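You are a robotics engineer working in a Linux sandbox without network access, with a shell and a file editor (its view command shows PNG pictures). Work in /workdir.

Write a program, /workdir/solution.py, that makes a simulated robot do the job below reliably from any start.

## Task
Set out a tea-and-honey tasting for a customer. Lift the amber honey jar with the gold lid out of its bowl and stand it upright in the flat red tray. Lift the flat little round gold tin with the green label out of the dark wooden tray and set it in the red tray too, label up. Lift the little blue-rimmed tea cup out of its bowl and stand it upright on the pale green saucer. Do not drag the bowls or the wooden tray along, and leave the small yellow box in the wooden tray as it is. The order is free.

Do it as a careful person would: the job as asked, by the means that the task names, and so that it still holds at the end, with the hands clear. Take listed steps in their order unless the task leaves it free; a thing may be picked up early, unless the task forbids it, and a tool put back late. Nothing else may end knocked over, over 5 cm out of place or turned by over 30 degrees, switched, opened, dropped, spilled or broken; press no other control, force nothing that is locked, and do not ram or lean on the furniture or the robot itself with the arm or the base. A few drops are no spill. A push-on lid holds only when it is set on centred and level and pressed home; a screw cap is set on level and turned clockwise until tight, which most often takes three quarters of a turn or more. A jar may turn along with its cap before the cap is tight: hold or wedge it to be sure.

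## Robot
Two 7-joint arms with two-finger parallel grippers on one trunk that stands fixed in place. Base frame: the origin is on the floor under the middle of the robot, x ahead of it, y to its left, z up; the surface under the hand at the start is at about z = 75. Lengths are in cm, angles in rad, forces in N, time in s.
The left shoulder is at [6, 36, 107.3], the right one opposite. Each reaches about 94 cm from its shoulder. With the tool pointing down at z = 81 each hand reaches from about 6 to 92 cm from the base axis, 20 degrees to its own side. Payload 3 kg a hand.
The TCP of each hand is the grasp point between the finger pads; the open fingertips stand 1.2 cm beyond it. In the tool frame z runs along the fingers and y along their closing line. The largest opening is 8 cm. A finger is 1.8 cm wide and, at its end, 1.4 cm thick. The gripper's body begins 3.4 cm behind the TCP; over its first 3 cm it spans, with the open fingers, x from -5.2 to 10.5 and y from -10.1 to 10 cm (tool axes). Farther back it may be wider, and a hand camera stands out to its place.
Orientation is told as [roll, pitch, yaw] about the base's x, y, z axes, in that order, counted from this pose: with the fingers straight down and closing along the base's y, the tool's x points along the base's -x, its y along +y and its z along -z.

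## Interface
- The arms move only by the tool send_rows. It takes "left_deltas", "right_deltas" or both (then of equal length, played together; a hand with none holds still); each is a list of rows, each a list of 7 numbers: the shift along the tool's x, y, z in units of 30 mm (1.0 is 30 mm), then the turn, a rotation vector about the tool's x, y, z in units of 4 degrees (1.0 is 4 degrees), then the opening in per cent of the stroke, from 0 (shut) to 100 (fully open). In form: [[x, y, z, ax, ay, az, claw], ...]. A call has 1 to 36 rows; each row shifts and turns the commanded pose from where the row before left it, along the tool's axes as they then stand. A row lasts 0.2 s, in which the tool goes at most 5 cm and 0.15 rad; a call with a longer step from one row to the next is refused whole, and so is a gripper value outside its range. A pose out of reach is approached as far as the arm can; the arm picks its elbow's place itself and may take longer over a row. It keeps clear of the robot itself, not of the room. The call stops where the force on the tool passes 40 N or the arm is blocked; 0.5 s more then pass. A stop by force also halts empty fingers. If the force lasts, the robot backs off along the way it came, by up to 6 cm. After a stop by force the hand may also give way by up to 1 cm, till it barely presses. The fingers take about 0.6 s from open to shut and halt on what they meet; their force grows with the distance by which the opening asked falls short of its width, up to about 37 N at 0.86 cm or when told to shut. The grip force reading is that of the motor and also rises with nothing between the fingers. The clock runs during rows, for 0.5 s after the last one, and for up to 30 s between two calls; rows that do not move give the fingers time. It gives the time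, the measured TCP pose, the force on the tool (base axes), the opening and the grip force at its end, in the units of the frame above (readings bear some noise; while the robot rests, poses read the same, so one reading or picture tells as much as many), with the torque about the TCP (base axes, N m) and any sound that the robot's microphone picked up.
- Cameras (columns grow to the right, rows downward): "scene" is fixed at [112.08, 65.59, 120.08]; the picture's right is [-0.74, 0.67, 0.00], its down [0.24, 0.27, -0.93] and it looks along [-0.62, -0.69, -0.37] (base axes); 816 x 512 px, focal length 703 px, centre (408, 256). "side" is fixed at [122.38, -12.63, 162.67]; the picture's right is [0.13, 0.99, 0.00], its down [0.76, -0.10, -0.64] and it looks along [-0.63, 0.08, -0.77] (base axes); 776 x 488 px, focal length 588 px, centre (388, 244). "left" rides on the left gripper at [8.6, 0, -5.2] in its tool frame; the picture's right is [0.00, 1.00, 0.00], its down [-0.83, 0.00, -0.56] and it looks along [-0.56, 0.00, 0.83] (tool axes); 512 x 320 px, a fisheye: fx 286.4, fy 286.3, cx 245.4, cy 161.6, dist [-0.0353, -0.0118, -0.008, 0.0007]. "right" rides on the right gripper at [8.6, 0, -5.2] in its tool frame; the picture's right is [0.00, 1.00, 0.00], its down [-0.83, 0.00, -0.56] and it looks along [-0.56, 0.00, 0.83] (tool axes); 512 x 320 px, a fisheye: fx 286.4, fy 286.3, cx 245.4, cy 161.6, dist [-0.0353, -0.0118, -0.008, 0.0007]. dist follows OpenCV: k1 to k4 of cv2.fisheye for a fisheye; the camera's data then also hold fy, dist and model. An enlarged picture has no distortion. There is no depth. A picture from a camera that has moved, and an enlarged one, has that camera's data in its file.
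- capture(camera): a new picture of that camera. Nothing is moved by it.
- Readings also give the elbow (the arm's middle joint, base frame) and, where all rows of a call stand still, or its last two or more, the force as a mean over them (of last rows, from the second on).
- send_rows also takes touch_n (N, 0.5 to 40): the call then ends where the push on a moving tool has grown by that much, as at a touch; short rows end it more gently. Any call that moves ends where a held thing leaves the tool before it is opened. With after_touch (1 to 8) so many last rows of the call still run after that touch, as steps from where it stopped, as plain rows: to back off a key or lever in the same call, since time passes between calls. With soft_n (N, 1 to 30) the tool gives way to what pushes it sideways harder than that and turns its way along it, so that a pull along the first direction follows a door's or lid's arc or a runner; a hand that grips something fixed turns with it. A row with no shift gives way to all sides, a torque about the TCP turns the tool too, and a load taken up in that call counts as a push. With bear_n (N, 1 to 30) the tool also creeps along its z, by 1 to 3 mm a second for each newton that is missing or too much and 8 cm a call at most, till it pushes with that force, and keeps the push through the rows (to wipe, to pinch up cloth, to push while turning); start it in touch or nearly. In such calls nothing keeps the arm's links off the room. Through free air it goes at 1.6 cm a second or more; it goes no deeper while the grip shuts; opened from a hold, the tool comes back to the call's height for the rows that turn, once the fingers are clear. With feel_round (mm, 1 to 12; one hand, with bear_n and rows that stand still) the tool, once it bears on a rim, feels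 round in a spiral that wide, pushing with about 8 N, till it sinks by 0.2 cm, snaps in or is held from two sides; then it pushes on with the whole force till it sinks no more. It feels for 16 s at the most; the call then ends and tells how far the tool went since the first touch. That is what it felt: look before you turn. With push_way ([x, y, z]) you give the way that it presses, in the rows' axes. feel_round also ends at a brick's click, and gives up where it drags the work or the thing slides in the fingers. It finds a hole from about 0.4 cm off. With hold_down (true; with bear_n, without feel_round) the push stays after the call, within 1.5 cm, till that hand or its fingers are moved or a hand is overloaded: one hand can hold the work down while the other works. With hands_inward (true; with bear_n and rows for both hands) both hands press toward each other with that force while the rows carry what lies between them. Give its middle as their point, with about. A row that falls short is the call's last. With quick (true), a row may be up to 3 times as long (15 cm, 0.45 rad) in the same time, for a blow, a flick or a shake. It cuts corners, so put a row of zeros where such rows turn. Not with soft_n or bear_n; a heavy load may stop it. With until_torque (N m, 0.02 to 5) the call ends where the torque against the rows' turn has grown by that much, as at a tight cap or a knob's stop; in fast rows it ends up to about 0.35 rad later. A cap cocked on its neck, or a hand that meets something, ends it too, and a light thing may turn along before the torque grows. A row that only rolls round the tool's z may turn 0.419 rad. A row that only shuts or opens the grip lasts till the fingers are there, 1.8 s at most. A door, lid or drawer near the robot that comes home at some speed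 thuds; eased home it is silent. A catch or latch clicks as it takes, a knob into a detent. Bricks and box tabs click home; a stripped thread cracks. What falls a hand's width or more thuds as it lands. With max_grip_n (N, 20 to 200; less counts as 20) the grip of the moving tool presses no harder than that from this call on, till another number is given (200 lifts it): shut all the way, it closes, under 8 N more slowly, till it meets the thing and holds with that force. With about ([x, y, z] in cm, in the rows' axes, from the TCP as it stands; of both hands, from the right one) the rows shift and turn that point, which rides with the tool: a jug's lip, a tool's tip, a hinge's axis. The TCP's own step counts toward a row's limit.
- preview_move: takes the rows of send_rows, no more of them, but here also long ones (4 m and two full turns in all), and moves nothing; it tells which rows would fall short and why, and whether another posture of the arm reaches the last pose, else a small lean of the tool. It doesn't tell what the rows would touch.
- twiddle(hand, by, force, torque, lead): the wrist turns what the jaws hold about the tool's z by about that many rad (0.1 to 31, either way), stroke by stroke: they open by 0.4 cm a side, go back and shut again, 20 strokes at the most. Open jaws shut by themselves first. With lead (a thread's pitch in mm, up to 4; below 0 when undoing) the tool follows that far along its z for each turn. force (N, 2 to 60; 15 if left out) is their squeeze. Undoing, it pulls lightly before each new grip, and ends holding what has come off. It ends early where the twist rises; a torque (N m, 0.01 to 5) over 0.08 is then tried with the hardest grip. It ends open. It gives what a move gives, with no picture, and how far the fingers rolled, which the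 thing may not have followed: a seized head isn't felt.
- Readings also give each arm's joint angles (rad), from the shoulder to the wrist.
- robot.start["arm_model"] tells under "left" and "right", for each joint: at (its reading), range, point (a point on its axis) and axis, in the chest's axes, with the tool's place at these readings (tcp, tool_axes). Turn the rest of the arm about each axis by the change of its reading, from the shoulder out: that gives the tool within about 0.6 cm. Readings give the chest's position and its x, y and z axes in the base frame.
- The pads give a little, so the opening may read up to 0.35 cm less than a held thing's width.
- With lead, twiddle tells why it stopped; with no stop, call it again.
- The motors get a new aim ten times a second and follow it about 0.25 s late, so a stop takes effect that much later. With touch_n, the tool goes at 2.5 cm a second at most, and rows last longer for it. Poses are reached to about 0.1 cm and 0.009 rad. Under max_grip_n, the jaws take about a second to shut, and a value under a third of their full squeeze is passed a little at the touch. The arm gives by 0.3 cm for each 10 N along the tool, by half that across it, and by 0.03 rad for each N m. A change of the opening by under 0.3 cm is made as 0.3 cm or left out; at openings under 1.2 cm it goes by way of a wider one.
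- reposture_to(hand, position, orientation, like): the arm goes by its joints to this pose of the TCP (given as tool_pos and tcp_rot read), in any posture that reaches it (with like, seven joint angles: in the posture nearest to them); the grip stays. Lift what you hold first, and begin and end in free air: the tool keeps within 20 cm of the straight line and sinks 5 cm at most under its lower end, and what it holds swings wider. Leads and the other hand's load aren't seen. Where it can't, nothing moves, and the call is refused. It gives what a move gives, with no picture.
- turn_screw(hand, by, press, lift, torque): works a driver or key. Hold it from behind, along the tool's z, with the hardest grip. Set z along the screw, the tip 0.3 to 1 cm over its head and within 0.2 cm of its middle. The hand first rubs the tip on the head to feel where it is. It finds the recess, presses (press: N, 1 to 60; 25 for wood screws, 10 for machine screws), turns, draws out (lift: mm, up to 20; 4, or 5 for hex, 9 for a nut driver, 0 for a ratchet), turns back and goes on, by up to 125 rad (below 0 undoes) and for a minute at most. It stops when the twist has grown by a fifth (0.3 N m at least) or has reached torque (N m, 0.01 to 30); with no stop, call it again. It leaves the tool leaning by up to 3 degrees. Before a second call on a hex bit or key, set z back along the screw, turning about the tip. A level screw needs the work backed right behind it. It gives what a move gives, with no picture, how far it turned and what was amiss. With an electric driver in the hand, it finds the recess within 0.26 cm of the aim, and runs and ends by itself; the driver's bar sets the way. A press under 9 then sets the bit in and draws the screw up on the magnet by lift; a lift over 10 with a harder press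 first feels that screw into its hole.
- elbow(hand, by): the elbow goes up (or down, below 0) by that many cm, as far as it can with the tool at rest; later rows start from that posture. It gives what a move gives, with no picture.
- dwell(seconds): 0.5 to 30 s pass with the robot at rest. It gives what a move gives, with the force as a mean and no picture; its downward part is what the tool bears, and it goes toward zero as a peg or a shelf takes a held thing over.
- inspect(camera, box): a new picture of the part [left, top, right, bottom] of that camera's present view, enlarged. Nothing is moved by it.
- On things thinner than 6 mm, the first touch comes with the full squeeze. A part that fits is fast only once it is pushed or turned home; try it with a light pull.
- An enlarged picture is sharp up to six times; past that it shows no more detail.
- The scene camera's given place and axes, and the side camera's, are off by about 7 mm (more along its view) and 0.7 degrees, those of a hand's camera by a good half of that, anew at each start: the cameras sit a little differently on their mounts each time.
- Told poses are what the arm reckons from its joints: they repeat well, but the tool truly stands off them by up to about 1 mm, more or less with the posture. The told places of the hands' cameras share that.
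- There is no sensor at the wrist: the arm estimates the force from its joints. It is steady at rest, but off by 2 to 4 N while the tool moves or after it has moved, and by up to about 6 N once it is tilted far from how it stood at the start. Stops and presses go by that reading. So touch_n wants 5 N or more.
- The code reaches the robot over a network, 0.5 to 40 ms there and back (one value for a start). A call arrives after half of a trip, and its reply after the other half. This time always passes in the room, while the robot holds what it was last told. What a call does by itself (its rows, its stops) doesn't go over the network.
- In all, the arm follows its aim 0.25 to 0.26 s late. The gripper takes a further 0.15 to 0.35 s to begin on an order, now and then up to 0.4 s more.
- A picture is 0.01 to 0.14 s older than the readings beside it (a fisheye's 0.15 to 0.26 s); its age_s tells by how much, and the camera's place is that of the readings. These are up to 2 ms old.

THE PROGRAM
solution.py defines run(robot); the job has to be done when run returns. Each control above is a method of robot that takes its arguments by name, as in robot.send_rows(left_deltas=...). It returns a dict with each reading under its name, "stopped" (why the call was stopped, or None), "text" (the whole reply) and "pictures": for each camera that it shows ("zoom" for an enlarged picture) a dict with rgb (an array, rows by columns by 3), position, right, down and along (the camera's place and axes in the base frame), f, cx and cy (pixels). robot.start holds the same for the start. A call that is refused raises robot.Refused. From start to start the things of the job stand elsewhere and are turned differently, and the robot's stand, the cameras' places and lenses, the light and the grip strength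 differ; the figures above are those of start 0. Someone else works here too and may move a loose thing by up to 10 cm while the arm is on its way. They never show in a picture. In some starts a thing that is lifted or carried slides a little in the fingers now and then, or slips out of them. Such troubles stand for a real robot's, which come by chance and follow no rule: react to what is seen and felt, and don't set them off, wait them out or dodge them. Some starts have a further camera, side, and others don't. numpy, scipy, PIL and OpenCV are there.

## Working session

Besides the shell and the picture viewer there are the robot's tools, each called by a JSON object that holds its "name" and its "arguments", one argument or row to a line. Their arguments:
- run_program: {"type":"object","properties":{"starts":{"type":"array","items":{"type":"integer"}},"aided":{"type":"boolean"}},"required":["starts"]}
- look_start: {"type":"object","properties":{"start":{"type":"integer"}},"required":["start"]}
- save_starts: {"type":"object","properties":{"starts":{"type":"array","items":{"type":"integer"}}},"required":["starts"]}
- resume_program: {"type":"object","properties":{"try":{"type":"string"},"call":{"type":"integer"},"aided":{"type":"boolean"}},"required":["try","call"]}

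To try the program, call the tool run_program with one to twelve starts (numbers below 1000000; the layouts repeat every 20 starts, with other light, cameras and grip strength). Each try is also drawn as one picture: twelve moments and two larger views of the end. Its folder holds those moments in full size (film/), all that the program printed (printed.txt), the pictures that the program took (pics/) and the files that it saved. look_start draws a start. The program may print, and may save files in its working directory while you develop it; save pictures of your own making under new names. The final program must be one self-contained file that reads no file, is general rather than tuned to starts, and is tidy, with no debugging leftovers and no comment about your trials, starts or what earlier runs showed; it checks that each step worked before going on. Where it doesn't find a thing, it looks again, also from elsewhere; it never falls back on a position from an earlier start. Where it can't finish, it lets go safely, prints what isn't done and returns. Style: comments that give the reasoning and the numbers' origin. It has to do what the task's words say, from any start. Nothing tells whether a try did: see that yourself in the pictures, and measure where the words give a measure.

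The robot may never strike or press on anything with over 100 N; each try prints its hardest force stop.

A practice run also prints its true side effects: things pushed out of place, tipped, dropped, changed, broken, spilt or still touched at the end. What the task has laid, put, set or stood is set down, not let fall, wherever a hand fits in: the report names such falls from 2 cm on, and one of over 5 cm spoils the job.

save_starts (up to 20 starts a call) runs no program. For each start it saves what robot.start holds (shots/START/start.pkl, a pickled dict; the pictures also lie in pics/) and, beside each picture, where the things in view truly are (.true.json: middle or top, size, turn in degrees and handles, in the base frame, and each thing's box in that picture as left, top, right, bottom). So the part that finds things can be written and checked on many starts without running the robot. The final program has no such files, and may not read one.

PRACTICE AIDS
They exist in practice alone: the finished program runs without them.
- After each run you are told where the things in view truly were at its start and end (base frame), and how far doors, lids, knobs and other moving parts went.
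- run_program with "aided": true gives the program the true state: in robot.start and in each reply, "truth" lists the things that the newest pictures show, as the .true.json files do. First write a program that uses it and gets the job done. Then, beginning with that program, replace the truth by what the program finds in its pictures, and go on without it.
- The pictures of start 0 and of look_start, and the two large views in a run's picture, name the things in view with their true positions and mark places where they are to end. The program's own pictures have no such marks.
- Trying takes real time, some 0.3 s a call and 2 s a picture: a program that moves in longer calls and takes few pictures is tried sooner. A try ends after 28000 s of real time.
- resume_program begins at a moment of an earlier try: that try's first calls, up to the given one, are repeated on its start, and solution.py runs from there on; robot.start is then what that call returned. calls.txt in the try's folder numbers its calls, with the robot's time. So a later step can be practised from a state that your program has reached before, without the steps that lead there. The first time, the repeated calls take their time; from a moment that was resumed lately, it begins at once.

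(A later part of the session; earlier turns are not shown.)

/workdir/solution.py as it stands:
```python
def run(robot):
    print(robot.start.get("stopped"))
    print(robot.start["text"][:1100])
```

```bash
cd /workdir/runs/025_start152/pics; ls *.png | sed -n 12,32p | tr '\n' ' '; python - <<'E'
import glob
from PIL import Image,ImageDraw
p=sorted(glob.glob('*.png'))[11:27]
sheet=Image.new('RGB',(4*384,4*240))
for i,f in enumerate(p):
    im=Image.open(f).convert('RGB'); im.thumbnail((384,240)); ImageDraw.Draw(im).text((3,3),f,fill='blue')
    sheet.paste(im,(i%4*384,i//4*240))
sheet.save('/workdir/dev/v_152.png')
E
```

```text
027_zoom.png 031_left.png 035_zoom.png 038_left.png 042_zoom.png 048_left.png 055_left.png 059_zoom.png 062_left.png 068_zoom.png 074_left.png 076_left.png 079_left.png 081_left.png 088_left.png 092_zoom.png 096_left.png 099_zoom.png 103_zoom.png 107_left.png 111_zoom.png 
```

View /workdir/dev/v_152.png

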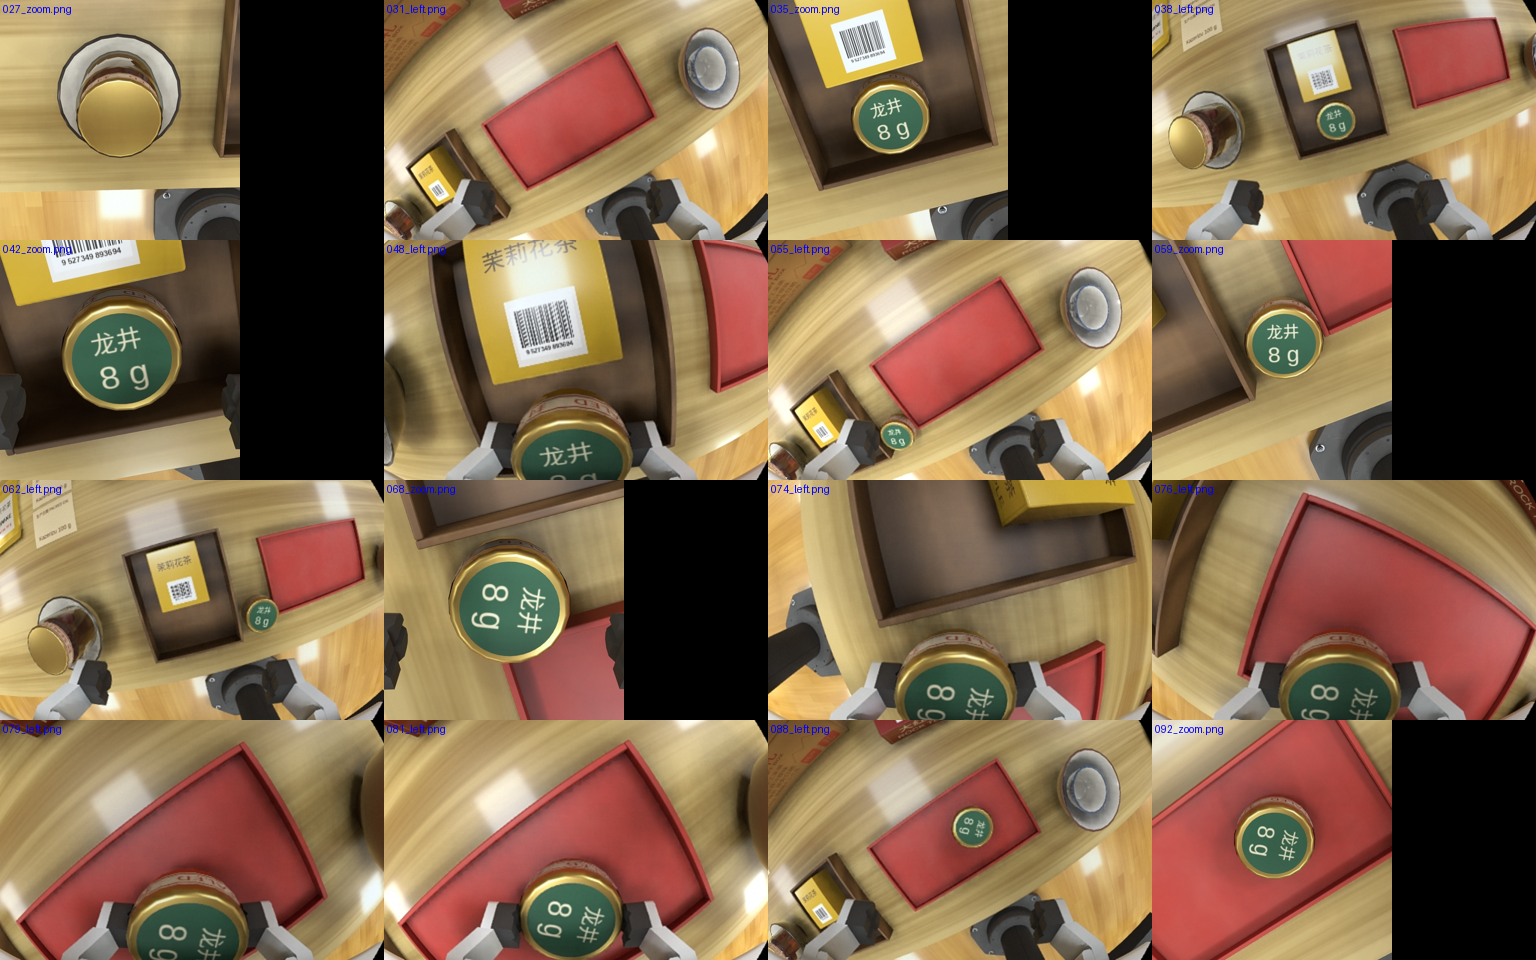

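```bash
cd /workdir; cp dev/final_024.py solution.py; cmp solution.py runs/025_start159/solution.py && echo restored
cat > dev/sheet.py <<'E'
import glob,sys
from PIL import Image,ImageDraw
run,a,b=sys.argv[1],int(sys.argv[2]),int(sys.argv[3])
p=sorted(glob.glob(f'/workdir/runs/{run}/pics/*.png'))[a:b]
C=6;W,H=256,160
sheet=Image.new('RGB',(C*W,H*((len(p)+C-1)//C)))
for i,f in enumerate(p):
    im=Image.open(f).convert('RGB'); im.thumbnail((W,H)); ImageDraw.Draw(im).text((3,3),f.split('/')[-1],fill='blue')
    sheet.paste(im,(i%C*W,i//C*H))
sheet.save(f'/workdir/dev/v_{run}.png')
E
python dev/sheet.py 025_start153 4 46; python dev/sheet.py 025_start156 10 46
```

```text
restored
```

View /workdir/dev/v_025_start153.png

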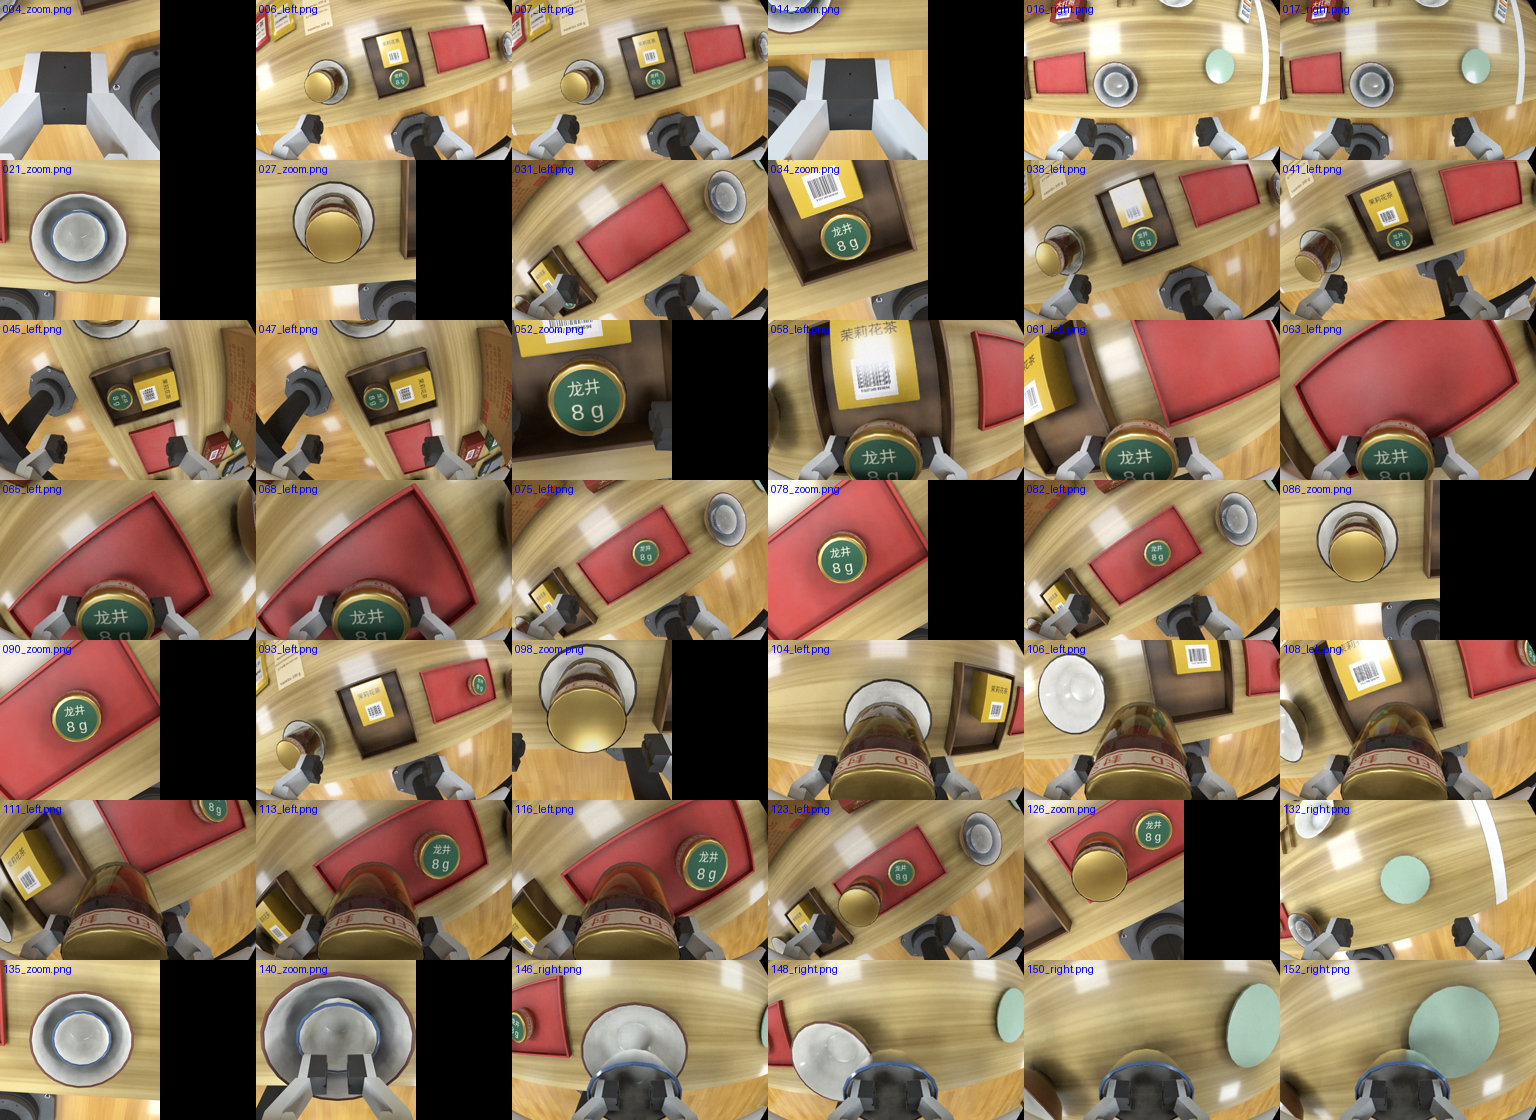

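View /workdir/dev/v_025_start156.png

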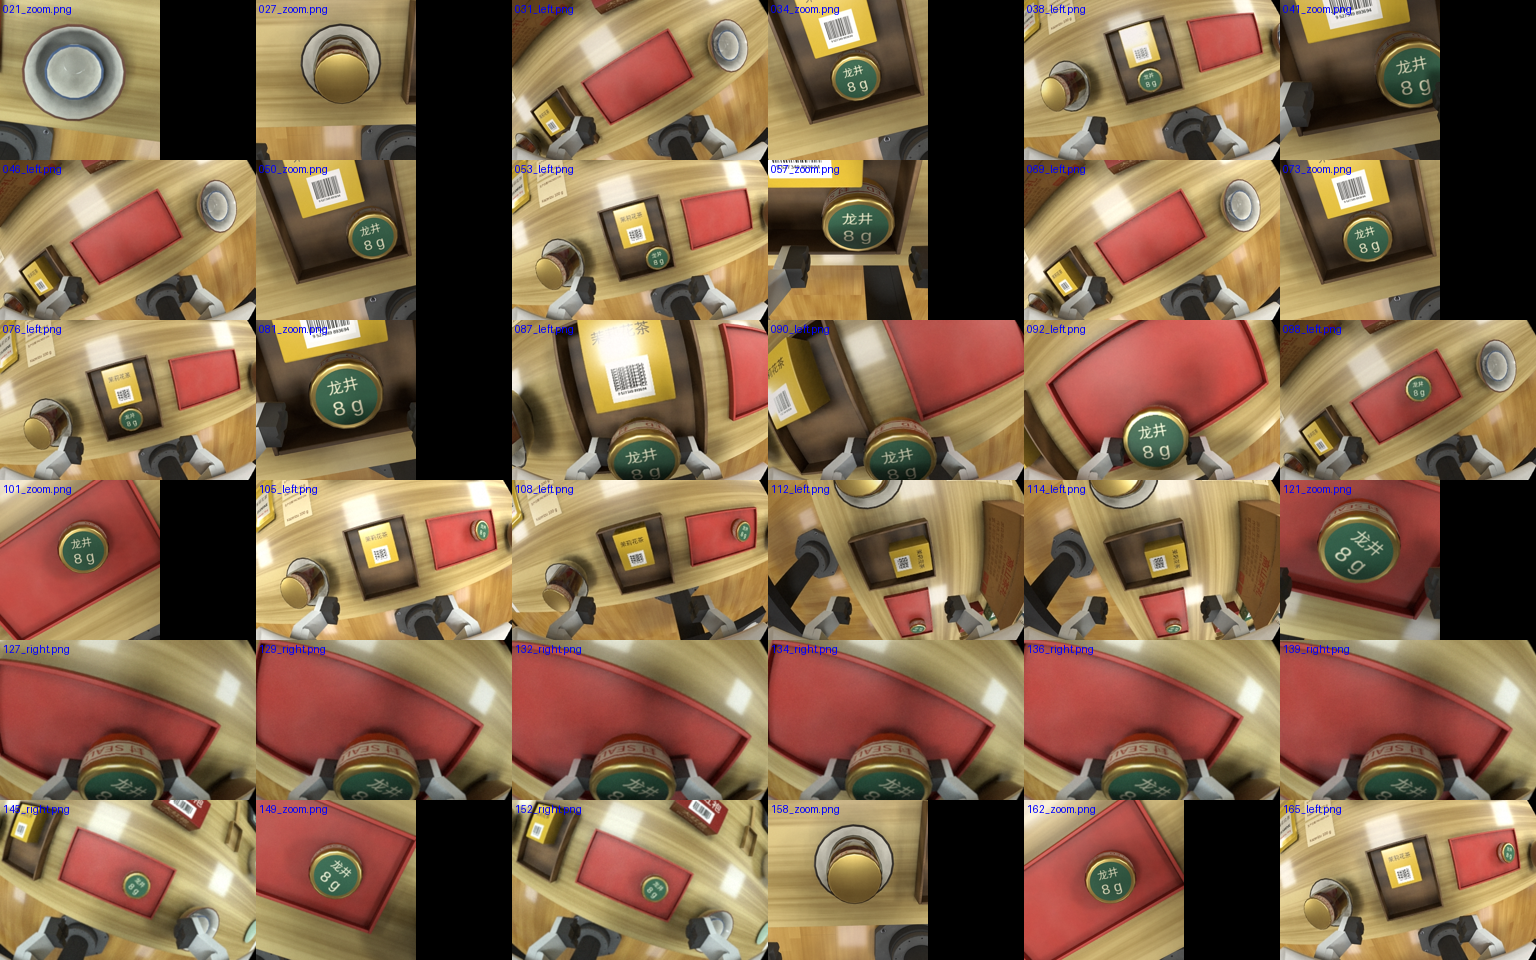

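{"name": "run_program", "arguments": {
  "starts": [73001,48222,91563,20484,655107,3148,870230,51272,409913,7716,236598,999019]
}}

```text
start 73001: the program ran to its end; ended at 225 s after 153 calls; force stops 0; side effects: none; picture: runs/029_start73001/film.png
truly, at the start (base frame, cm): honey jar middle [74.0, 39.3, 81.6], turned -90.0 degrees; void card tray bed top [74.0, 0.0, 75.4], turned -90.0 degrees; sample tea tin middle [70.0, 22.3, 76.9], turned -90.0 degrees; tea cup middle [71.0, -20.7, 77.8], turned -90.0 degrees; saucer middle [70.6, -54.7, 75.6], turned -80.0 degrees; tea sample box middle [77.3, 22.3, 77.6], turned -90.0 degrees; tea bowl middle [71.0, -20.7, 77.9], turned -90.0 degrees; tin tray middle [74.0, 22.3, 76.5], turned -90.0 degrees; void card tray middle [74.0, 0.0, 75.6], turned -90.0 degrees; tea bowl middle [74.0, 39.3, 77.9], turned -90.0 degrees; open gift box front flap middle [96.2, 17.0, 91.2], turned to 100.0 degrees (shut 0.0, open 170.0)
truly, at the end (base frame, cm): honey jar middle [74.1, 5.5, 80.1], turned -121.0 degrees; void card tray bed top [74.0, 0.0, 75.4], turned -90.0 degrees; sample tea tin middle [74.1, -3.0, 76.9], turned -111.0 degrees; tea cup middle [70.7, -54.7, 78.3], turned -117.0 degrees; saucer middle [70.6, -54.7, 75.6], turned -80.0 degrees; tea sample box middle [77.3, 22.3, 77.6], turned -90.0 degrees; tea bowl middle [74.0, 39.3, 77.9], turned -90.0 degrees
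truly, parts that move: open gift box front flap turns from 0 (shut) to 170 (open) degrees: 100 at the start, 100 to 100 on the way, 100 at the end; open gift box rear flap turns from 0 (shut) to 170 (open) degrees: 100 at the start, 100 to 100 on the way, 100 at the end; air conditioner remote minus key slides from 0 (shut) to 2 (open) mm: -0 at the start, -0 to -0 on the way, -0 at the end; air conditioner remote plus key slides from 0 (shut) to 2 (open) mm: -0 at the start, -0 to -0 on the way, -0 at the end; tea scale tare key slides from 0 (shut) to 2 (open) mm: -0 at the start, -0 to -0 on the way, -0 at the end; air conditioner remote power key slides from 0 (shut) to 2 (open) mm: -0 at the start, -0 to -0 on the way, -0 at the end

start 48222: the program ran to its end; ended at 281 s after 195 calls; force stops 0; side effects: none; picture: runs/029_start48222/film.png
truly, at the start (base frame, cm): honey jar middle [79.0, 39.3, 81.6], turned -90.0 degrees; void card tray bed top [79.0, 0.0, 75.4], turned -90.0 degrees; sample tea tin middle [75.0, 22.3, 76.9], turned -90.0 degrees; tea cup middle [76.0, -20.7, 77.8], turned -90.0 degrees; saucer middle [85.6, -53.8, 75.6], turned -169.0 degrees; tea sample box middle [82.3, 22.3, 77.6], turned -90.0 degrees; tin tray middle [79.0, 22.3, 76.5], turned -90.0 degrees; tea bowl middle [79.0, 39.3, 77.9], turned -90.0 degrees; void card tray middle [79.0, 0.0, 75.6], turned -90.0 degrees; open gift box front flap middle [101.2, 17.0, 91.2], turned to 100.0 degrees (shut 0.0, open 170.0); tea bowl middle [76.0, -20.7, 77.9], turned -90.0 degrees; tea box sleeve middle [97.0, 40.0, 75.1], turned -92.0 degrees
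truly, at the end (base frame, cm): honey jar middle [79.2, 5.4, 80.1], turned -120.0 degrees; void card tray bed top [79.0, 0.0, 75.4], turned -90.0 degrees; sample tea tin middle [79.0, -3.0, 76.9], turned -107.0 degrees; tea cup middle [76.6, -52.5, 78.3], turned -126.0 degrees; saucer middle [76.5, -52.5, 75.6], turned -167.0 degrees; tea sample box middle [82.3, 22.3, 77.6], turned -90.0 degrees; tea bowl middle [79.0, 39.3, 77.9], turned -90.0 degrees
truly, parts that move: open gift box front flap turns from 0 (shut) to 170 (open) degrees: 100 at the start, 100 to 100 on the way, 100 at the end; air conditioner remote minus key slides from 0 (shut) to 2 (open) mm: -0 at the start, -0 to -0 on the way, -0 at the end; tea scale tare key slides from 0 (shut) to 2 (open) mm: -0 at the start, -0 to -0 on the way, -0 at the end; open gift box rear flap turns from 0 (shut) to 170 (open) degrees: 100 at the start, 100 to 100 on the way, 100 at the end; air conditioner remote plus key slides from 0 (shut) to 2 (open) mm: -0 at the start, -0 to -0 on the way, -0 at the end; air conditioner remote power key slides from 0 (shut) to 2 (open) mm: -0 at the start, -0 to -0 on the way, -0 at the end
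Looking again, as the saucer is out of sight.

start 91563: the program ran to its end; ended at 214 s after 150 calls; force stops 0; side effects: none; picture: runs/029_start91563/film.png
truly, at the start (base frame, cm): honey jar middle [79.0, 39.3, 81.6], turned -90.0 degrees; void card tray bed top [79.0, 0.0, 75.4], turned -90.0 degrees; sample tea tin middle [75.0, 22.3, 76.9], turned -90.0 degrees; tea cup middle [76.0, -20.7, 77.8], turned -90.0 degrees; saucer middle [87.9, -37.4, 75.6], turned -3.0 degrees; tea sample box middle [82.3, 22.3, 77.6], turned -90.0 degrees; tea bowl middle [76.0, -20.7, 77.9], turned -90.0 degrees; void card tray middle [79.0, 0.0, 75.6], turned -90.0 degrees
truly, at the end (base frame, cm): honey jar middle [79.0, 5.5, 80.1], turned -119.0 degrees; void card tray bed top [79.0, 0.0, 75.4], turned -90.0 degrees; sample tea tin middle [79.1, -2.7, 76.9], turned -111.0 degrees; tea cup middle [87.8, -37.3, 78.3], turned -101.0 degrees; saucer middle [87.9, -37.4, 75.6], turned -3.0 degrees; tea sample box middle [82.3, 22.3, 77.6], turned -90.0 degrees; tea bowl middle [79.0, 39.4, 77.9], turned -90.0 degrees
truly, parts that move: open gift box front flap turns from 0 (shut) to 170 (open) degrees: 100 at the start, 100 to 100 on the way, 100 at the end; air conditioner remote minus key slides from 0 (shut) to 2 (open) mm: -0 at the start, -0 to -0 on the way, -0 at the end; tea scale tare key slides from 0 (shut) to 2 (open) mm: -0 at the start, -0 to -0 on the way, -0 at the end; open gift box rear flap turns from 0 (shut) to 170 (open) degrees: 100 at the start, 100 to 100 on the way, 100 at the end; air conditioner remote plus key slides from 0 (shut) to 2 (open) mm: -0 at the start, -0 to -0 on the way, -0 at the end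; air conditioner remote power key slides from 0 (shut) to 2 (open) mm: -0 at the start, -0 to -0 on the way, -0 at the end

start 20484: the program ran to its end; ended at 221 s after 152 calls; force stops 0; side effects: none; picture: runs/029_start20484/film.png
truly, at the start (base frame, cm): honey jar middle [74.0, 29.4, 81.6], turned -90.0 degrees; void card tray bed top [74.0, -10.0, 75.4], turned -90.0 degrees; sample tea tin middle [70.0, 12.3, 76.9], turned -90.0 degrees; tea cup middle [71.0, -30.6, 77.8], turned -90.0 degrees; saucer middle [69.4, -67.7, 75.6], turned -7.0 degrees; tea sample box middle [77.3, 12.3, 77.6], turned -90.0 degrees; tea bowl middle [71.0, -30.6, 77.9], turned -90.0 degrees; tin tray middle [74.0, 12.3, 76.5], turned -90.0 degrees; tea bowl middle [74.0, 29.4, 77.9], turned -90.0 degrees; open gift box front flap middle [96.2, 7.0, 91.2], turned to 100.0 degrees (shut 0.0, open 170.0); void card tray middle [74.0, -10.0, 75.6], turned -90.0 degrees
truly, at the end (base frame, cm): honey jar middle [74.1, -4.6, 80.1], turned -119.0 degrees; void card tray bed top [74.0, -10.0, 75.4], turned -90.0 degrees; sample tea tin middle [74.1, -12.8, 76.9], turned -111.0 degrees; tea cup middle [69.4, -67.7, 78.3], turned -117.0 degrees; saucer middle [69.4, -67.7, 75.6], turned -7.0 degrees; tea sample box middle [77.3, 12.3, 77.6], turned -90.0 degrees; tea bowl middle [71.0, -30.6, 77.9], turned -90.0 degrees; tea bowl middle [74.0, 29.4, 77.9], turned -90.0 degrees
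truly, parts that move: open gift box front flap turns from 0 (shut) to 170 (open) degrees: 100 at the start, 100 to 100 on the way, 100 at the end; open gift box rear flap turns from 0 (shut) to 170 (open) degrees: 100 at the start, 100 to 100 on the way, 100 at the end; tea scale tare key slides from 0 (shut) to 2 (open) mm: -0 at the start, -0 to -0 on the way, -0 at the end; air conditioner remote minus key slides from 0 (shut) to 2 (open) mm: -0 at the start, -0 to -0 on the way, -0 at the end; air conditioner remote plus key slides from 0 (shut) to 2 (open) mm: -0 at the start, -0 to -0 on the way, -0 at the end; air conditioner remote power key slides from 0 (shut) to 2 (open) mm: -0 at the start, -0 to -0 on the way, -0 at the end

start 655107: the program ran to its end; ended at 218 s after 152 calls; force stops 0; side effects: none; picture: runs/029_start655107/film.png
truly, at the start (base frame, cm): honey jar middle [79.0, 39.3, 81.6], turned -90.0 degrees; void card tray bed top [79.0, 0.0, 75.4], turned -90.0 degrees; sample tea tin middle [75.0, 22.3, 76.9], turned -90.0 degrees; tea cup middle [76.0, -20.7, 77.8], turned -90.0 degrees; saucer middle [82.4, -57.4, 75.6], turned 129.0 degrees; tea sample box middle [82.3, 22.3, 77.6], turned -90.0 degrees; tea bowl middle [76.0, -20.7, 77.9], turned -90.0 degrees; tin tray middle [79.0, 22.3, 76.5], turned -90.0 degrees; tea bowl middle [79.0, 39.3, 77.9], turned -90.0 degrees; void card tray middle [79.0, 0.0, 75.6], turned -90.0 degrees
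truly, at the end (base frame, cm): honey jar middle [79.1, 5.3, 80.1], turned -119.0 degrees; void card tray bed top [79.0, 0.0, 75.4], turned -90.0 degrees; sample tea tin middle [79.0, -2.9, 76.9], turned -111.0 degrees; tea cup middle [82.6, -57.4, 78.3], turned -116.0 degrees; saucer middle [82.4, -57.4, 75.6], turned 129.0 degrees; tea sample box middle [82.3, 22.3, 77.6], turned -90.0 degrees; tea bowl middle [79.0, 39.3, 77.9], turned -90.0 degrees
truly, parts that move: open gift box front flap turns from 0 (shut) to 170 (open) degrees: 100 at the start, 100 to 100 on the way, 100 at the end; air conditioner remote minus key slides from 0 (shut) to 2 (open) mm: -0 at the start, -0 to -0 on the way, -0 at the end; tea scale tare key slides from 0 (shut) to 2 (open) mm: -0 at the start, -0 to -0 on the way, -0 at the end; open gift box rear flap turns from 0 (shut) to 170 (open) degrees: 100 at the start, 100 to 100 on the way, 100 at the end; air conditioner remote plus key slides from 0 (shut) to 2 (open) mm: -0 at the start, -0 to -0 on the way, -0 at the end; air conditioner remote power key slides from 0 (shut) to 2 (open) mm: -0 at the start, -0 to -0 on the way, -0 at the end

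start 3148: the program ran to its end; ended at 211 s after 150 calls; force stops 0; side effects: none; picture: runs/029_start3148/film.png
truly, at the start (base frame, cm): honey jar middle [74.0, 29.3, 81.6], turned -90.0 degrees; void card tray bed top [74.0, -10.0, 75.4], turned -90.0 degrees; sample tea tin middle [70.0, 12.3, 76.9], turned -90.0 degrees; tea cup middle [71.0, -30.7, 77.8], turned -90.0 degrees; saucer middle [73.5, -52.7, 75.6], turned 99.0 degrees; tea sample box middle [77.3, 12.3, 77.6], turned -90.0 degrees; tea bowl middle [74.0, 29.3, 77.9], turned -90.0 degrees; tin tray middle [74.0, 12.3, 76.5], turned -90.0 degrees; tea bowl middle [71.0, -30.7, 77.9], turned -90.0 degrees; open gift box front flap middle [96.2, 7.0, 91.2], turned to 100.0 degrees (shut 0.0, open 170.0); tea box sleeve middle [92.0, 30.0, 75.1], turned -92.0 degrees; void card tray middle [74.0, -10.0, 75.6], turned -90.0 degrees
truly, at the end (base frame, cm): honey jar middle [74.1, -4.6, 80.1], turned -119.0 degrees; void card tray bed top [74.0, -10.0, 75.4], turned -90.0 degrees; sample tea tin middle [74.0, -12.9, 76.9], turned -110.0 degrees; tea cup middle [73.7, -52.6, 78.3], turned -105.0 degrees; saucer middle [73.5, -52.7, 75.6], turned 99.0 degrees; tea sample box middle [77.3, 12.3, 77.6], turned -90.0 degrees; tea bowl middle [71.0, -30.7, 77.9], turned -90.0 degrees; tea bowl middle [74.0, 29.4, 77.9], turned -90.0 degrees
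truly, parts that move: open gift box front flap turns from 0 (shut) to 170 (open) degrees: 100 at the start, 100 to 100 on the way, 100 at the end; open gift box rear flap turns from 0 (shut) to 170 (open) degrees: 100 at the start, 100 to 100 on the way, 100 at the end; tea scale tare key slides from 0 (shut) to 2 (open) mm: -0 at the start, -0 to -0 on the way, -0 at the end; air conditioner remote minus key slides from 0 (shut) to 2 (open) mm: -0 at the start, -0 to -0 on the way, -0 at the end; air conditioner remote plus key slides from 0 (shut) to 2 (open) mm: -0 at the start, -0 to -0 on the way, -0 at the end; air conditioner remote power key slides from 0 (shut) to 2 (open) mm: -0 at the start, -0 to -0 on the way, -0 at the end

start 870230: the program ran to its end; ended at 223 s after 153 calls; force stops 0; side effects: none; picture: runs/029_start870230/film.png
truly, at the start (base frame, cm): honey jar middle [74.0, 39.4, 81.6], turned -90.0 degrees; void card tray bed top [74.0, 0.0, 75.4], turned -90.0 degrees; sample tea tin middle [70.0, 22.3, 76.9], turned -90.0 degrees; tea cup middle [71.0, -20.6, 77.8], turned -90.0 degrees; saucer middle [69.2, -49.2, 75.6], turned -171.0 degrees; tea sample box middle [77.3, 22.3, 77.6], turned -90.0 degrees; tea bowl middle [71.0, -20.6, 77.9], turned -90.0 degrees; tin tray middle [74.0, 22.3, 76.5], turned -90.0 degrees; void card tray middle [74.0, 0.0, 75.6], turned -90.0 degrees; tea bowl middle [74.0, 39.4, 77.9], turned -90.0 degrees; open gift box front flap middle [96.2, 17.0, 91.2], turned to 100.0 degrees (shut 0.0, open 170.0)
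truly, at the end (base frame, cm): honey jar middle [74.3, 5.4, 80.1], turned -121.0 degrees; void card tray bed top [74.0, 0.0, 75.4], turned -90.0 degrees; sample tea tin middle [74.3, -3.0, 76.9], turned -112.0 degrees; tea cup middle [69.4, -49.2, 78.3], turned -114.0 degrees; saucer middle [69.2, -49.2, 75.6], turned -171.0 degrees; tea sample box middle [77.3, 22.4, 77.6], turned -90.0 degrees; tea bowl middle [74.0, 39.3, 77.9], turned -90.0 degrees
truly, parts that move: open gift box front flap turns from 0 (shut) to 170 (open) degrees: 100 at the start, 100 to 100 on the way, 100 at the end; open gift box rear flap turns from 0 (shut) to 170 (open) degrees: 100 at the start, 100 to 100 on the way, 100 at the end; air conditioner remote minus key slides from 0 (shut) to 2 (open) mm: -0 at the start, -0 to -0 on the way, -0 at the end; air conditioner remote plus key slides from 0 (shut) to 2 (open) mm: -0 at the start, -0 to -0 on the way, -0 at the end; tea scale tare key slides from 0 (shut) to 2 (open) mm: -0 at the start, -0 to -0 on the way, -0 at the end; air conditioner remote power key slides from 0 (shut) to 2 (open) mm: -0 at the start, -0 to -0 on the way, -0 at the end

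start 51272: the program ran to its end; ended at 218 s after 152 calls; force stops 0; side effects: none; picture: runs/029_start51272/film.png
truly, at the start (base frame, cm): honey jar middle [74.0, 34.3, 81.6], turned -90.0 degrees; void card tray bed top [74.0, -5.0, 75.4], turned -90.0 degrees; sample tea tin middle [70.0, 17.3, 76.9], turned -90.0 degrees; tea cup middle [71.0, -25.7, 77.8], turned -90.0 degrees; saucer middle [71.4, -60.3, 75.6], turned -74.0 degrees; tea sample box middle [77.3, 17.3, 77.6], turned -90.0 degrees; tea bowl middle [71.0, -25.7, 77.9], turned -90.0 degrees; tin tray middle [74.0, 17.3, 76.5], turned -90.0 degrees; void card tray middle [74.0, -5.0, 75.6], turned -90.0 degrees; tea bowl middle [74.0, 34.3, 77.9], turned -90.0 degrees
truly, at the end (base frame, cm): honey jar middle [74.0, 0.3, 80.1], turned -120.0 degrees; void card tray bed top [74.0, -5.0, 75.4], turned -90.0 degrees; sample tea tin middle [73.9, -7.9, 76.9], turned -111.0 degrees; tea cup middle [71.3, -60.5, 78.3], turned -116.0 degrees; saucer middle [71.4, -60.3, 75.6], turned -74.0 degrees; tea sample box middle [77.3, 17.3, 77.6], turned -90.0 degrees; tea bowl middle [74.0, 34.3, 77.9], turned -90.0 degrees; tea bowl middle [71.0, -25.7, 77.9], turned -90.0 degrees
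truly, parts that move: open gift box front flap turns from 0 (shut) to 170 (open) degrees: 100 at the start, 100 to 100 on the way, 100 at the end; open gift box rear flap turns from 0 (shut) to 170 (open) degrees: 100 at the start, 100 to 100 on the way, 100 at the end; air conditioner remote minus key slides from 0 (shut) to 2 (open) mm: -0 at the start, -0 to -0 on the way, -0 at the end; tea scale tare key slides from 0 (shut) to 2 (open) mm: -0 at the start, -0 to -0 on the way, -0 at the end; air conditioner remote plus key slides from 0 (shut) to 2 (open) mm: -0 at the start, -0 to -0 on the way, -0 at the end; air conditioner remote power key slides from 0 (shut) to 2 (open) mm: -0 at the start, -0 to -0 on the way, -0 at the end

start 409913: the program ran to its end; ended at 218 s after 152 calls; force stops 0; side effects: none; picture: runs/029_start409913/film.png
truly, at the start (base frame, cm): honey jar middle [74.0, 29.3, 81.6], turned -90.0 degrees; void card tray bed top [74.0, -10.0, 75.4], turned -90.0 degrees; sample tea tin middle [70.0, 12.3, 76.9], turned -90.0 degrees; tea cup middle [71.0, -30.7, 77.8], turned -90.0 degrees; saucer middle [74.5, -59.4, 75.6], turned 35.0 degrees; tea sample box middle [77.3, 12.3, 77.6], turned -90.0 degrees; tea bowl middle [71.0, -30.7, 77.9], turned -90.0 degrees
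truly, at the end (base frame, cm): honey jar middle [74.1, -4.6, 80.1], turned -119.0 degrees; void card tray bed top [74.0, -10.0, 75.4], turned -90.0 degrees; sample tea tin middle [74.0, -12.8, 76.9], turned -110.0 degrees; tea cup middle [74.5, -59.2, 78.3], turned -110.0 degrees; saucer middle [74.5, -59.4, 75.6], turned 35.0 degrees; tea sample box middle [77.3, 12.3, 77.6], turned -90.0 degrees; tea bowl middle [71.0, -30.7, 77.9], turned -90.0 degrees; tea bowl middle [74.0, 29.3, 77.9], turned -90.0 degrees
truly, parts that move: open gift box front flap turns from 0 (shut) to 170 (open) degrees: 100 at the start, 100 to 100 on the way, 100 at the end; open gift box rear flap turns from 0 (shut) to 170 (open) degrees: 100 at the start, 100 to 100 on the way, 100 at the end; tea scale tare key slides from 0 (shut) to 2 (open) mm: -0 at the start, -0 to -0 on the way, -0 at the end; air conditioner remote minus key slides from 0 (shut) to 2 (open) mm: -0 at the start, -0 to -0 on the way, -0 at the end; air conditioner remote plus key slides from 0 (shut) to 2 (open) mm: -0 at the start, -0 to -0 on the way, -0 at the end; air conditioner remote power key slides from 0 (shut) to 2 (open) mm: -0 at the start, -0 to -0 on the way, -0 at the end

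start 7716: the program ran to its end; ended at 282 s after 200 calls; force stops 0; side effects: none; picture: runs/029_start7716/film.png
truly, at the start (base frame, cm): honey jar middle [74.0, 34.3, 81.6], turned -90.0 degrees; void card tray bed top [74.0, -5.0, 75.4], turned -90.0 degrees; sample tea tin middle [70.0, 17.3, 76.9], turned -90.0 degrees; tea cup middle [71.0, -25.7, 77.8], turned -90.0 degrees; saucer middle [75.4, -60.6, 75.6], turned -31.0 degrees; tea sample box middle [77.3, 17.3, 77.6], turned -90.0 degrees; tea bowl middle [71.0, -25.7, 77.9], turned -90.0 degrees; void card tray middle [74.0, -5.0, 75.6], turned -90.0 degrees; tin tray middle [74.0, 17.3, 76.5], turned -90.0 degrees; tea bowl middle [74.0, 34.3, 77.9], turned -90.0 degrees
truly, at the end (base frame, cm): honey jar middle [74.0, 0.4, 80.1], turned -126.0 degrees; void card tray bed top [74.0, -5.0, 75.4], turned -90.0 degrees; sample tea tin middle [74.2, -9.4, 76.9], turned -109.0 degrees; tea cup middle [75.4, -60.6, 78.3], turned -116.0 degrees; saucer middle [75.4, -60.6, 75.6], turned -31.0 degrees; tea sample box middle [77.3, 17.3, 77.6], turned -90.0 degrees; tea bowl middle [74.0, 34.3, 77.9], turned -90.0 degrees; tea bowl middle [71.0, -25.7, 77.9], turned -90.0 degrees
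truly, parts that move: open gift box front flap turns from 0 (shut) to 170 (open) degrees: 100 at the start, 100 to 100 on the way, 100 at the end; open gift box rear flap turns from 0 (shut) to 170 (open) degrees: 100 at the start, 100 to 100 on the way, 100 at the end; air conditioner remote minus key slides from 0 (shut) to 2 (open) mm: -0 at the start, -0 to -0 on the way, -0 at the end; tea scale tare key slides from 0 (shut) to 2 (open) mm: -0 at the start, -0 to -0 on the way, -0 at the end; air conditioner remote plus key slides from 0 (shut) to 2 (open) mm: -0 at the start, -0 to -0 on the way, -0 at the end; air conditioner remote power key slides from 0 (shut) to 2 (open) mm: -0 at the start, -0 to -0 on the way, -0 at the end
Looking again, as the tea tin is not in the fingers.
Looking again, as the tea tin is not in the fingers.

start 236598: the program ran to its end; ended at 227 s after 152 calls; force stops 0; side effects: none; picture: runs/029_start236598/film.png
truly, at the start (base frame, cm): honey jar middle [79.0, 34.4, 81.6], turned -90.0 degrees; void card tray bed top [79.0, -5.0, 75.4], turned -90.0 degrees; sample tea tin middle [75.0, 17.3, 76.9], turned -90.0 degrees; tea cup middle [76.0, -25.6, 77.8], turned -90.0 degrees; saucer middle [74.1, -63.8, 75.6], turned 9.0 degrees; tea sample box middle [82.3, 17.3, 77.6], turned -90.0 degrees; tea bowl middle [79.0, 34.4, 77.9], turned -90.0 degrees; tin tray middle [79.0, 17.3, 76.5], turned -90.0 degrees; tea bowl middle [76.0, -25.6, 77.9], turned -90.0 degrees; open gift box front flap middle [101.2, 12.0, 91.2], turned to 100.0 degrees (shut 0.0, open 170.0)
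truly, at the end (base frame, cm): honey jar middle [79.0, 0.3, 80.1], turned -119.0 degrees; void card tray bed top [79.0, -5.0, 75.4], turned -90.0 degrees; sample tea tin middle [79.0, -8.0, 76.9], turned -110.0 degrees; tea cup middle [74.1, -63.8, 78.3], turned -117.0 degrees; saucer middle [74.1, -63.8, 75.6], turned 9.0 degrees; tea sample box middle [82.3, 17.4, 77.6], turned -90.0 degrees; tea bowl middle [79.0, 34.4, 77.9], turned -90.0 degrees
truly, parts that move: open gift box front flap turns from 0 (shut) to 170 (open) degrees: 100 at the start, 100 to 100 on the way, 100 at the end; tea scale tare key slides from 0 (shut) to 2 (open) mm: -0 at the start, -0 to -0 on the way, -0 at the end; open gift box rear flap turns from 0 (shut) to 170 (open) degrees: 100 at the start, 100 to 100 on the way, 100 at the end; air conditioner remote minus key slides from 0 (shut) to 2 (open) mm: -0 at the start, -0 to -0 on the way, -0 at the end; air conditioner remote plus key slides from 0 (shut) to 2 (open) mm: -0 at the start, -0 to -0 on the way, -0 at the end; air conditioner remote power key slides from 0 (shut) to 2 (open) mm: -0 at the start, -0 to -0 on the way, -0 at the end

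start 999019: the program ran to its end; ended at 2113 s after 1255 calls; force stops 0; side effects: farm honey tipped; picture: runs/029_start999019/film.png
truly, at the start (base frame, cm): honey jar middle [69.0, 29.3, 81.6], turned -90.0 degrees; void card tray bed top [69.0, -10.0, 75.4], turned -90.0 degrees; sample tea tin middle [65.0, 12.3, 76.9], turned -90.0 degrees; tea cup middle [66.0, -30.7, 77.8], turned -90.0 degrees; saucer middle [75.0, -63.0, 75.6], turned -78.0 degrees; tea sample box middle [72.3, 12.3, 77.6], turned -90.0 degrees; tin tray middle [69.0, 12.3, 76.5], turned -90.0 degrees; tea bowl middle [66.0, -30.7, 77.9], turned -90.0 degrees; tea bowl middle [69.0, 29.3, 77.9], turned -90.0 degrees; open gift box front flap middle [91.2, 7.0, 91.2], turned to 100.0 degrees (shut 0.0, open 170.0); void card tray middle [69.0, -10.0, 75.6], turned -90.0 degrees; weighing bowl middle [90.0, -46.0, 77.6], turned -90.0 degrees
truly, at the end (base frame, cm): honey jar middle [65.3, 9.6, 80.0], turned -144.0 degrees; void card tray bed top [69.0, -10.0, 75.4], turned -90.0 degrees; sample tea tin middle [69.2, -13.0, 76.9], turned -110.0 degrees; tea cup middle [74.2, -61.6, 78.3], turned -93.0 degrees; saucer middle [75.0, -63.0, 75.6], turned -78.0 degrees; tea sample box middle [72.7, 11.6, 77.6], turned -86.0 degrees; tea bowl middle [66.0, -30.7, 77.9], turned -90.0 degrees; tea bowl middle [69.3, 29.3, 77.9], turned -88.0 degrees; air conditioner remote minus key middle [87.0, -71.2, 76.8], slid to -0.0 (shut 0.0, open 0.2)
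truly, parts that move: open gift box front flap turns from 0 (shut) to 170 (open) degrees: 100 at the start, 100 to 100 on the way, 100 at the end; open gift box rear flap turns from 0 (shut) to 170 (open) degrees: 100 at the start, 100 to 100 on the way, 100 at the end; tea scale tare key slides from 0 (shut) to 2 (open) mm: -0 at the start, -0 to -0 on the way, -0 at the end; air conditioner remote minus key slides from 0 (shut) to 2 (open) mm: -0 at the start, -0 to -0 on the way, -0 at the end; date coder power dial turns from 0 (shut) to 70 (open) degrees: 0 at the start, 0 to 0 on the way, 0 at the end; air conditioner remote plus key slides from 0 (shut) to 2 (open) mm: -0 at the start, -0 to -0 on the way, -0 at the end; air conditioner remote power key slides from 0 (shut) to 2 (open) mm: -0 at the start, -0 to -0 on the way, -0 at the end; eyelet press lever turns from 0 (shut) to 32 (open) degrees: -0 at the start, -0 to -0 on the way, -0 at the end
Looking again, as the honey jar is not in the fingers.
Looking again, as the honey jar is not in the fingers.
Looking again, as the honey jar does not show where it was.
Looking again, as the honey jar does not show where it was.
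Looking again, as the honey jar does not show where it was.
Looking again, as the honey jar does not show where it was.
Looking again, as the honey jar does not show where it was.
Looking again, as the honey jar does not show where it was.
Leaving the tea cup for now, as no grip fits the tea cup.
Looking again, as the honey jar does not show where it was.
Looking again, as the honey jar does not show where it was.
Looking again, as the honey jar does not show where it was.
Looking again, as the honey jar is not in the fingers.
Looking again, as the honey jar does not show where it was.
Looking again, as the honey jar does not show where it was.
Looking again, as the honey jar does not show where it was.
Looking again, as the honey jar does not show where it was.
Leaving the tea cup for now, as no grip fits the tea cup.
Looking again, as the honey jar does not show where it was.
Leaving the honey jar for now, as the honey jar was not found.
Not done: the honey jar does not stand on the red tray.
```

View /workdir/runs/029_start999019/film.png

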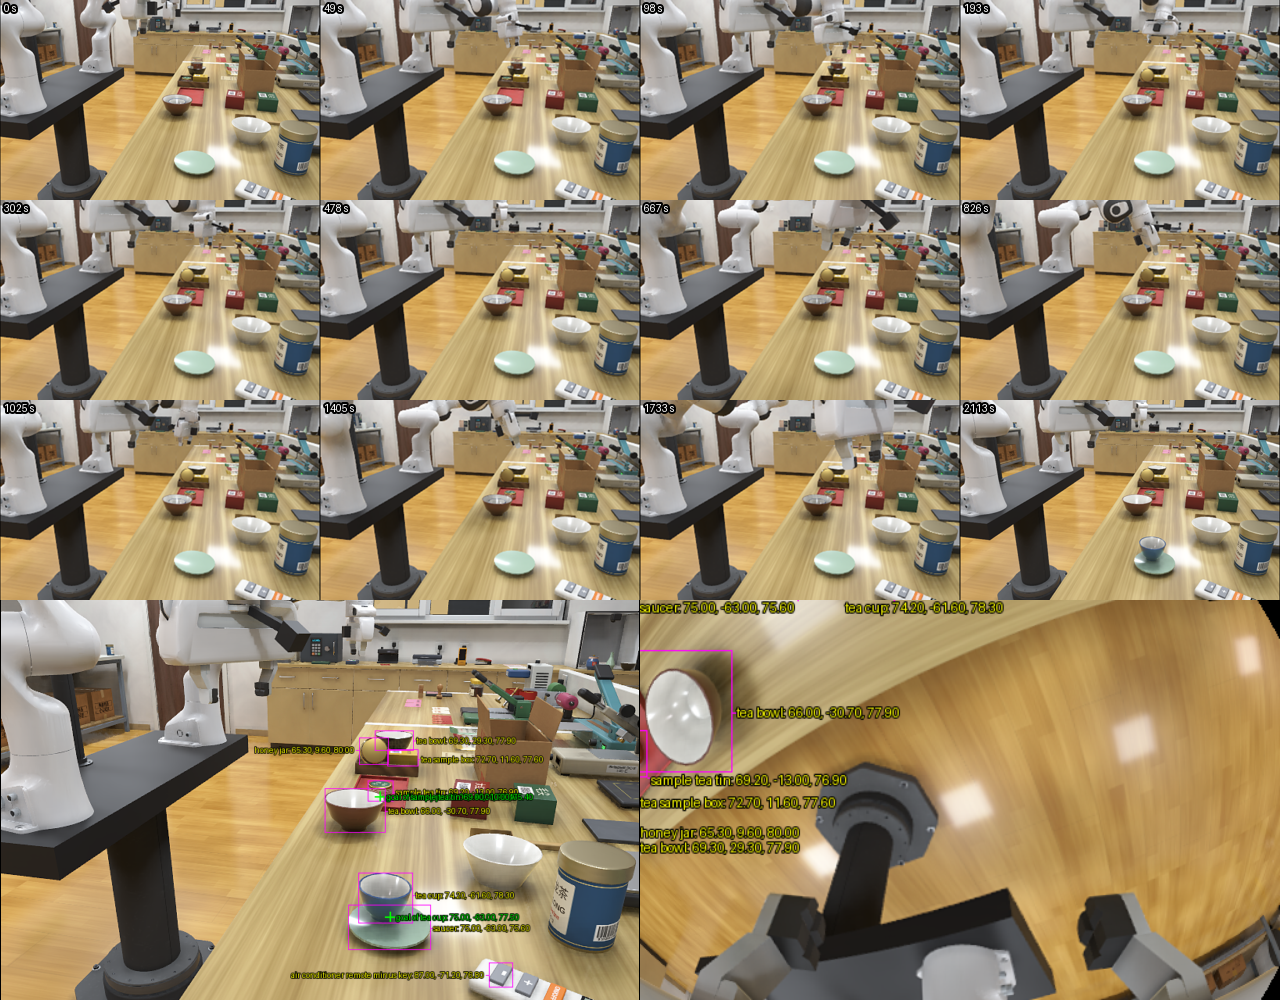

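```bash
cd /workdir
ls runs/029_start999019/pics/*.png | wc -l; python dev/sheet.py 029_start999019 22 70
```

```text
391
```

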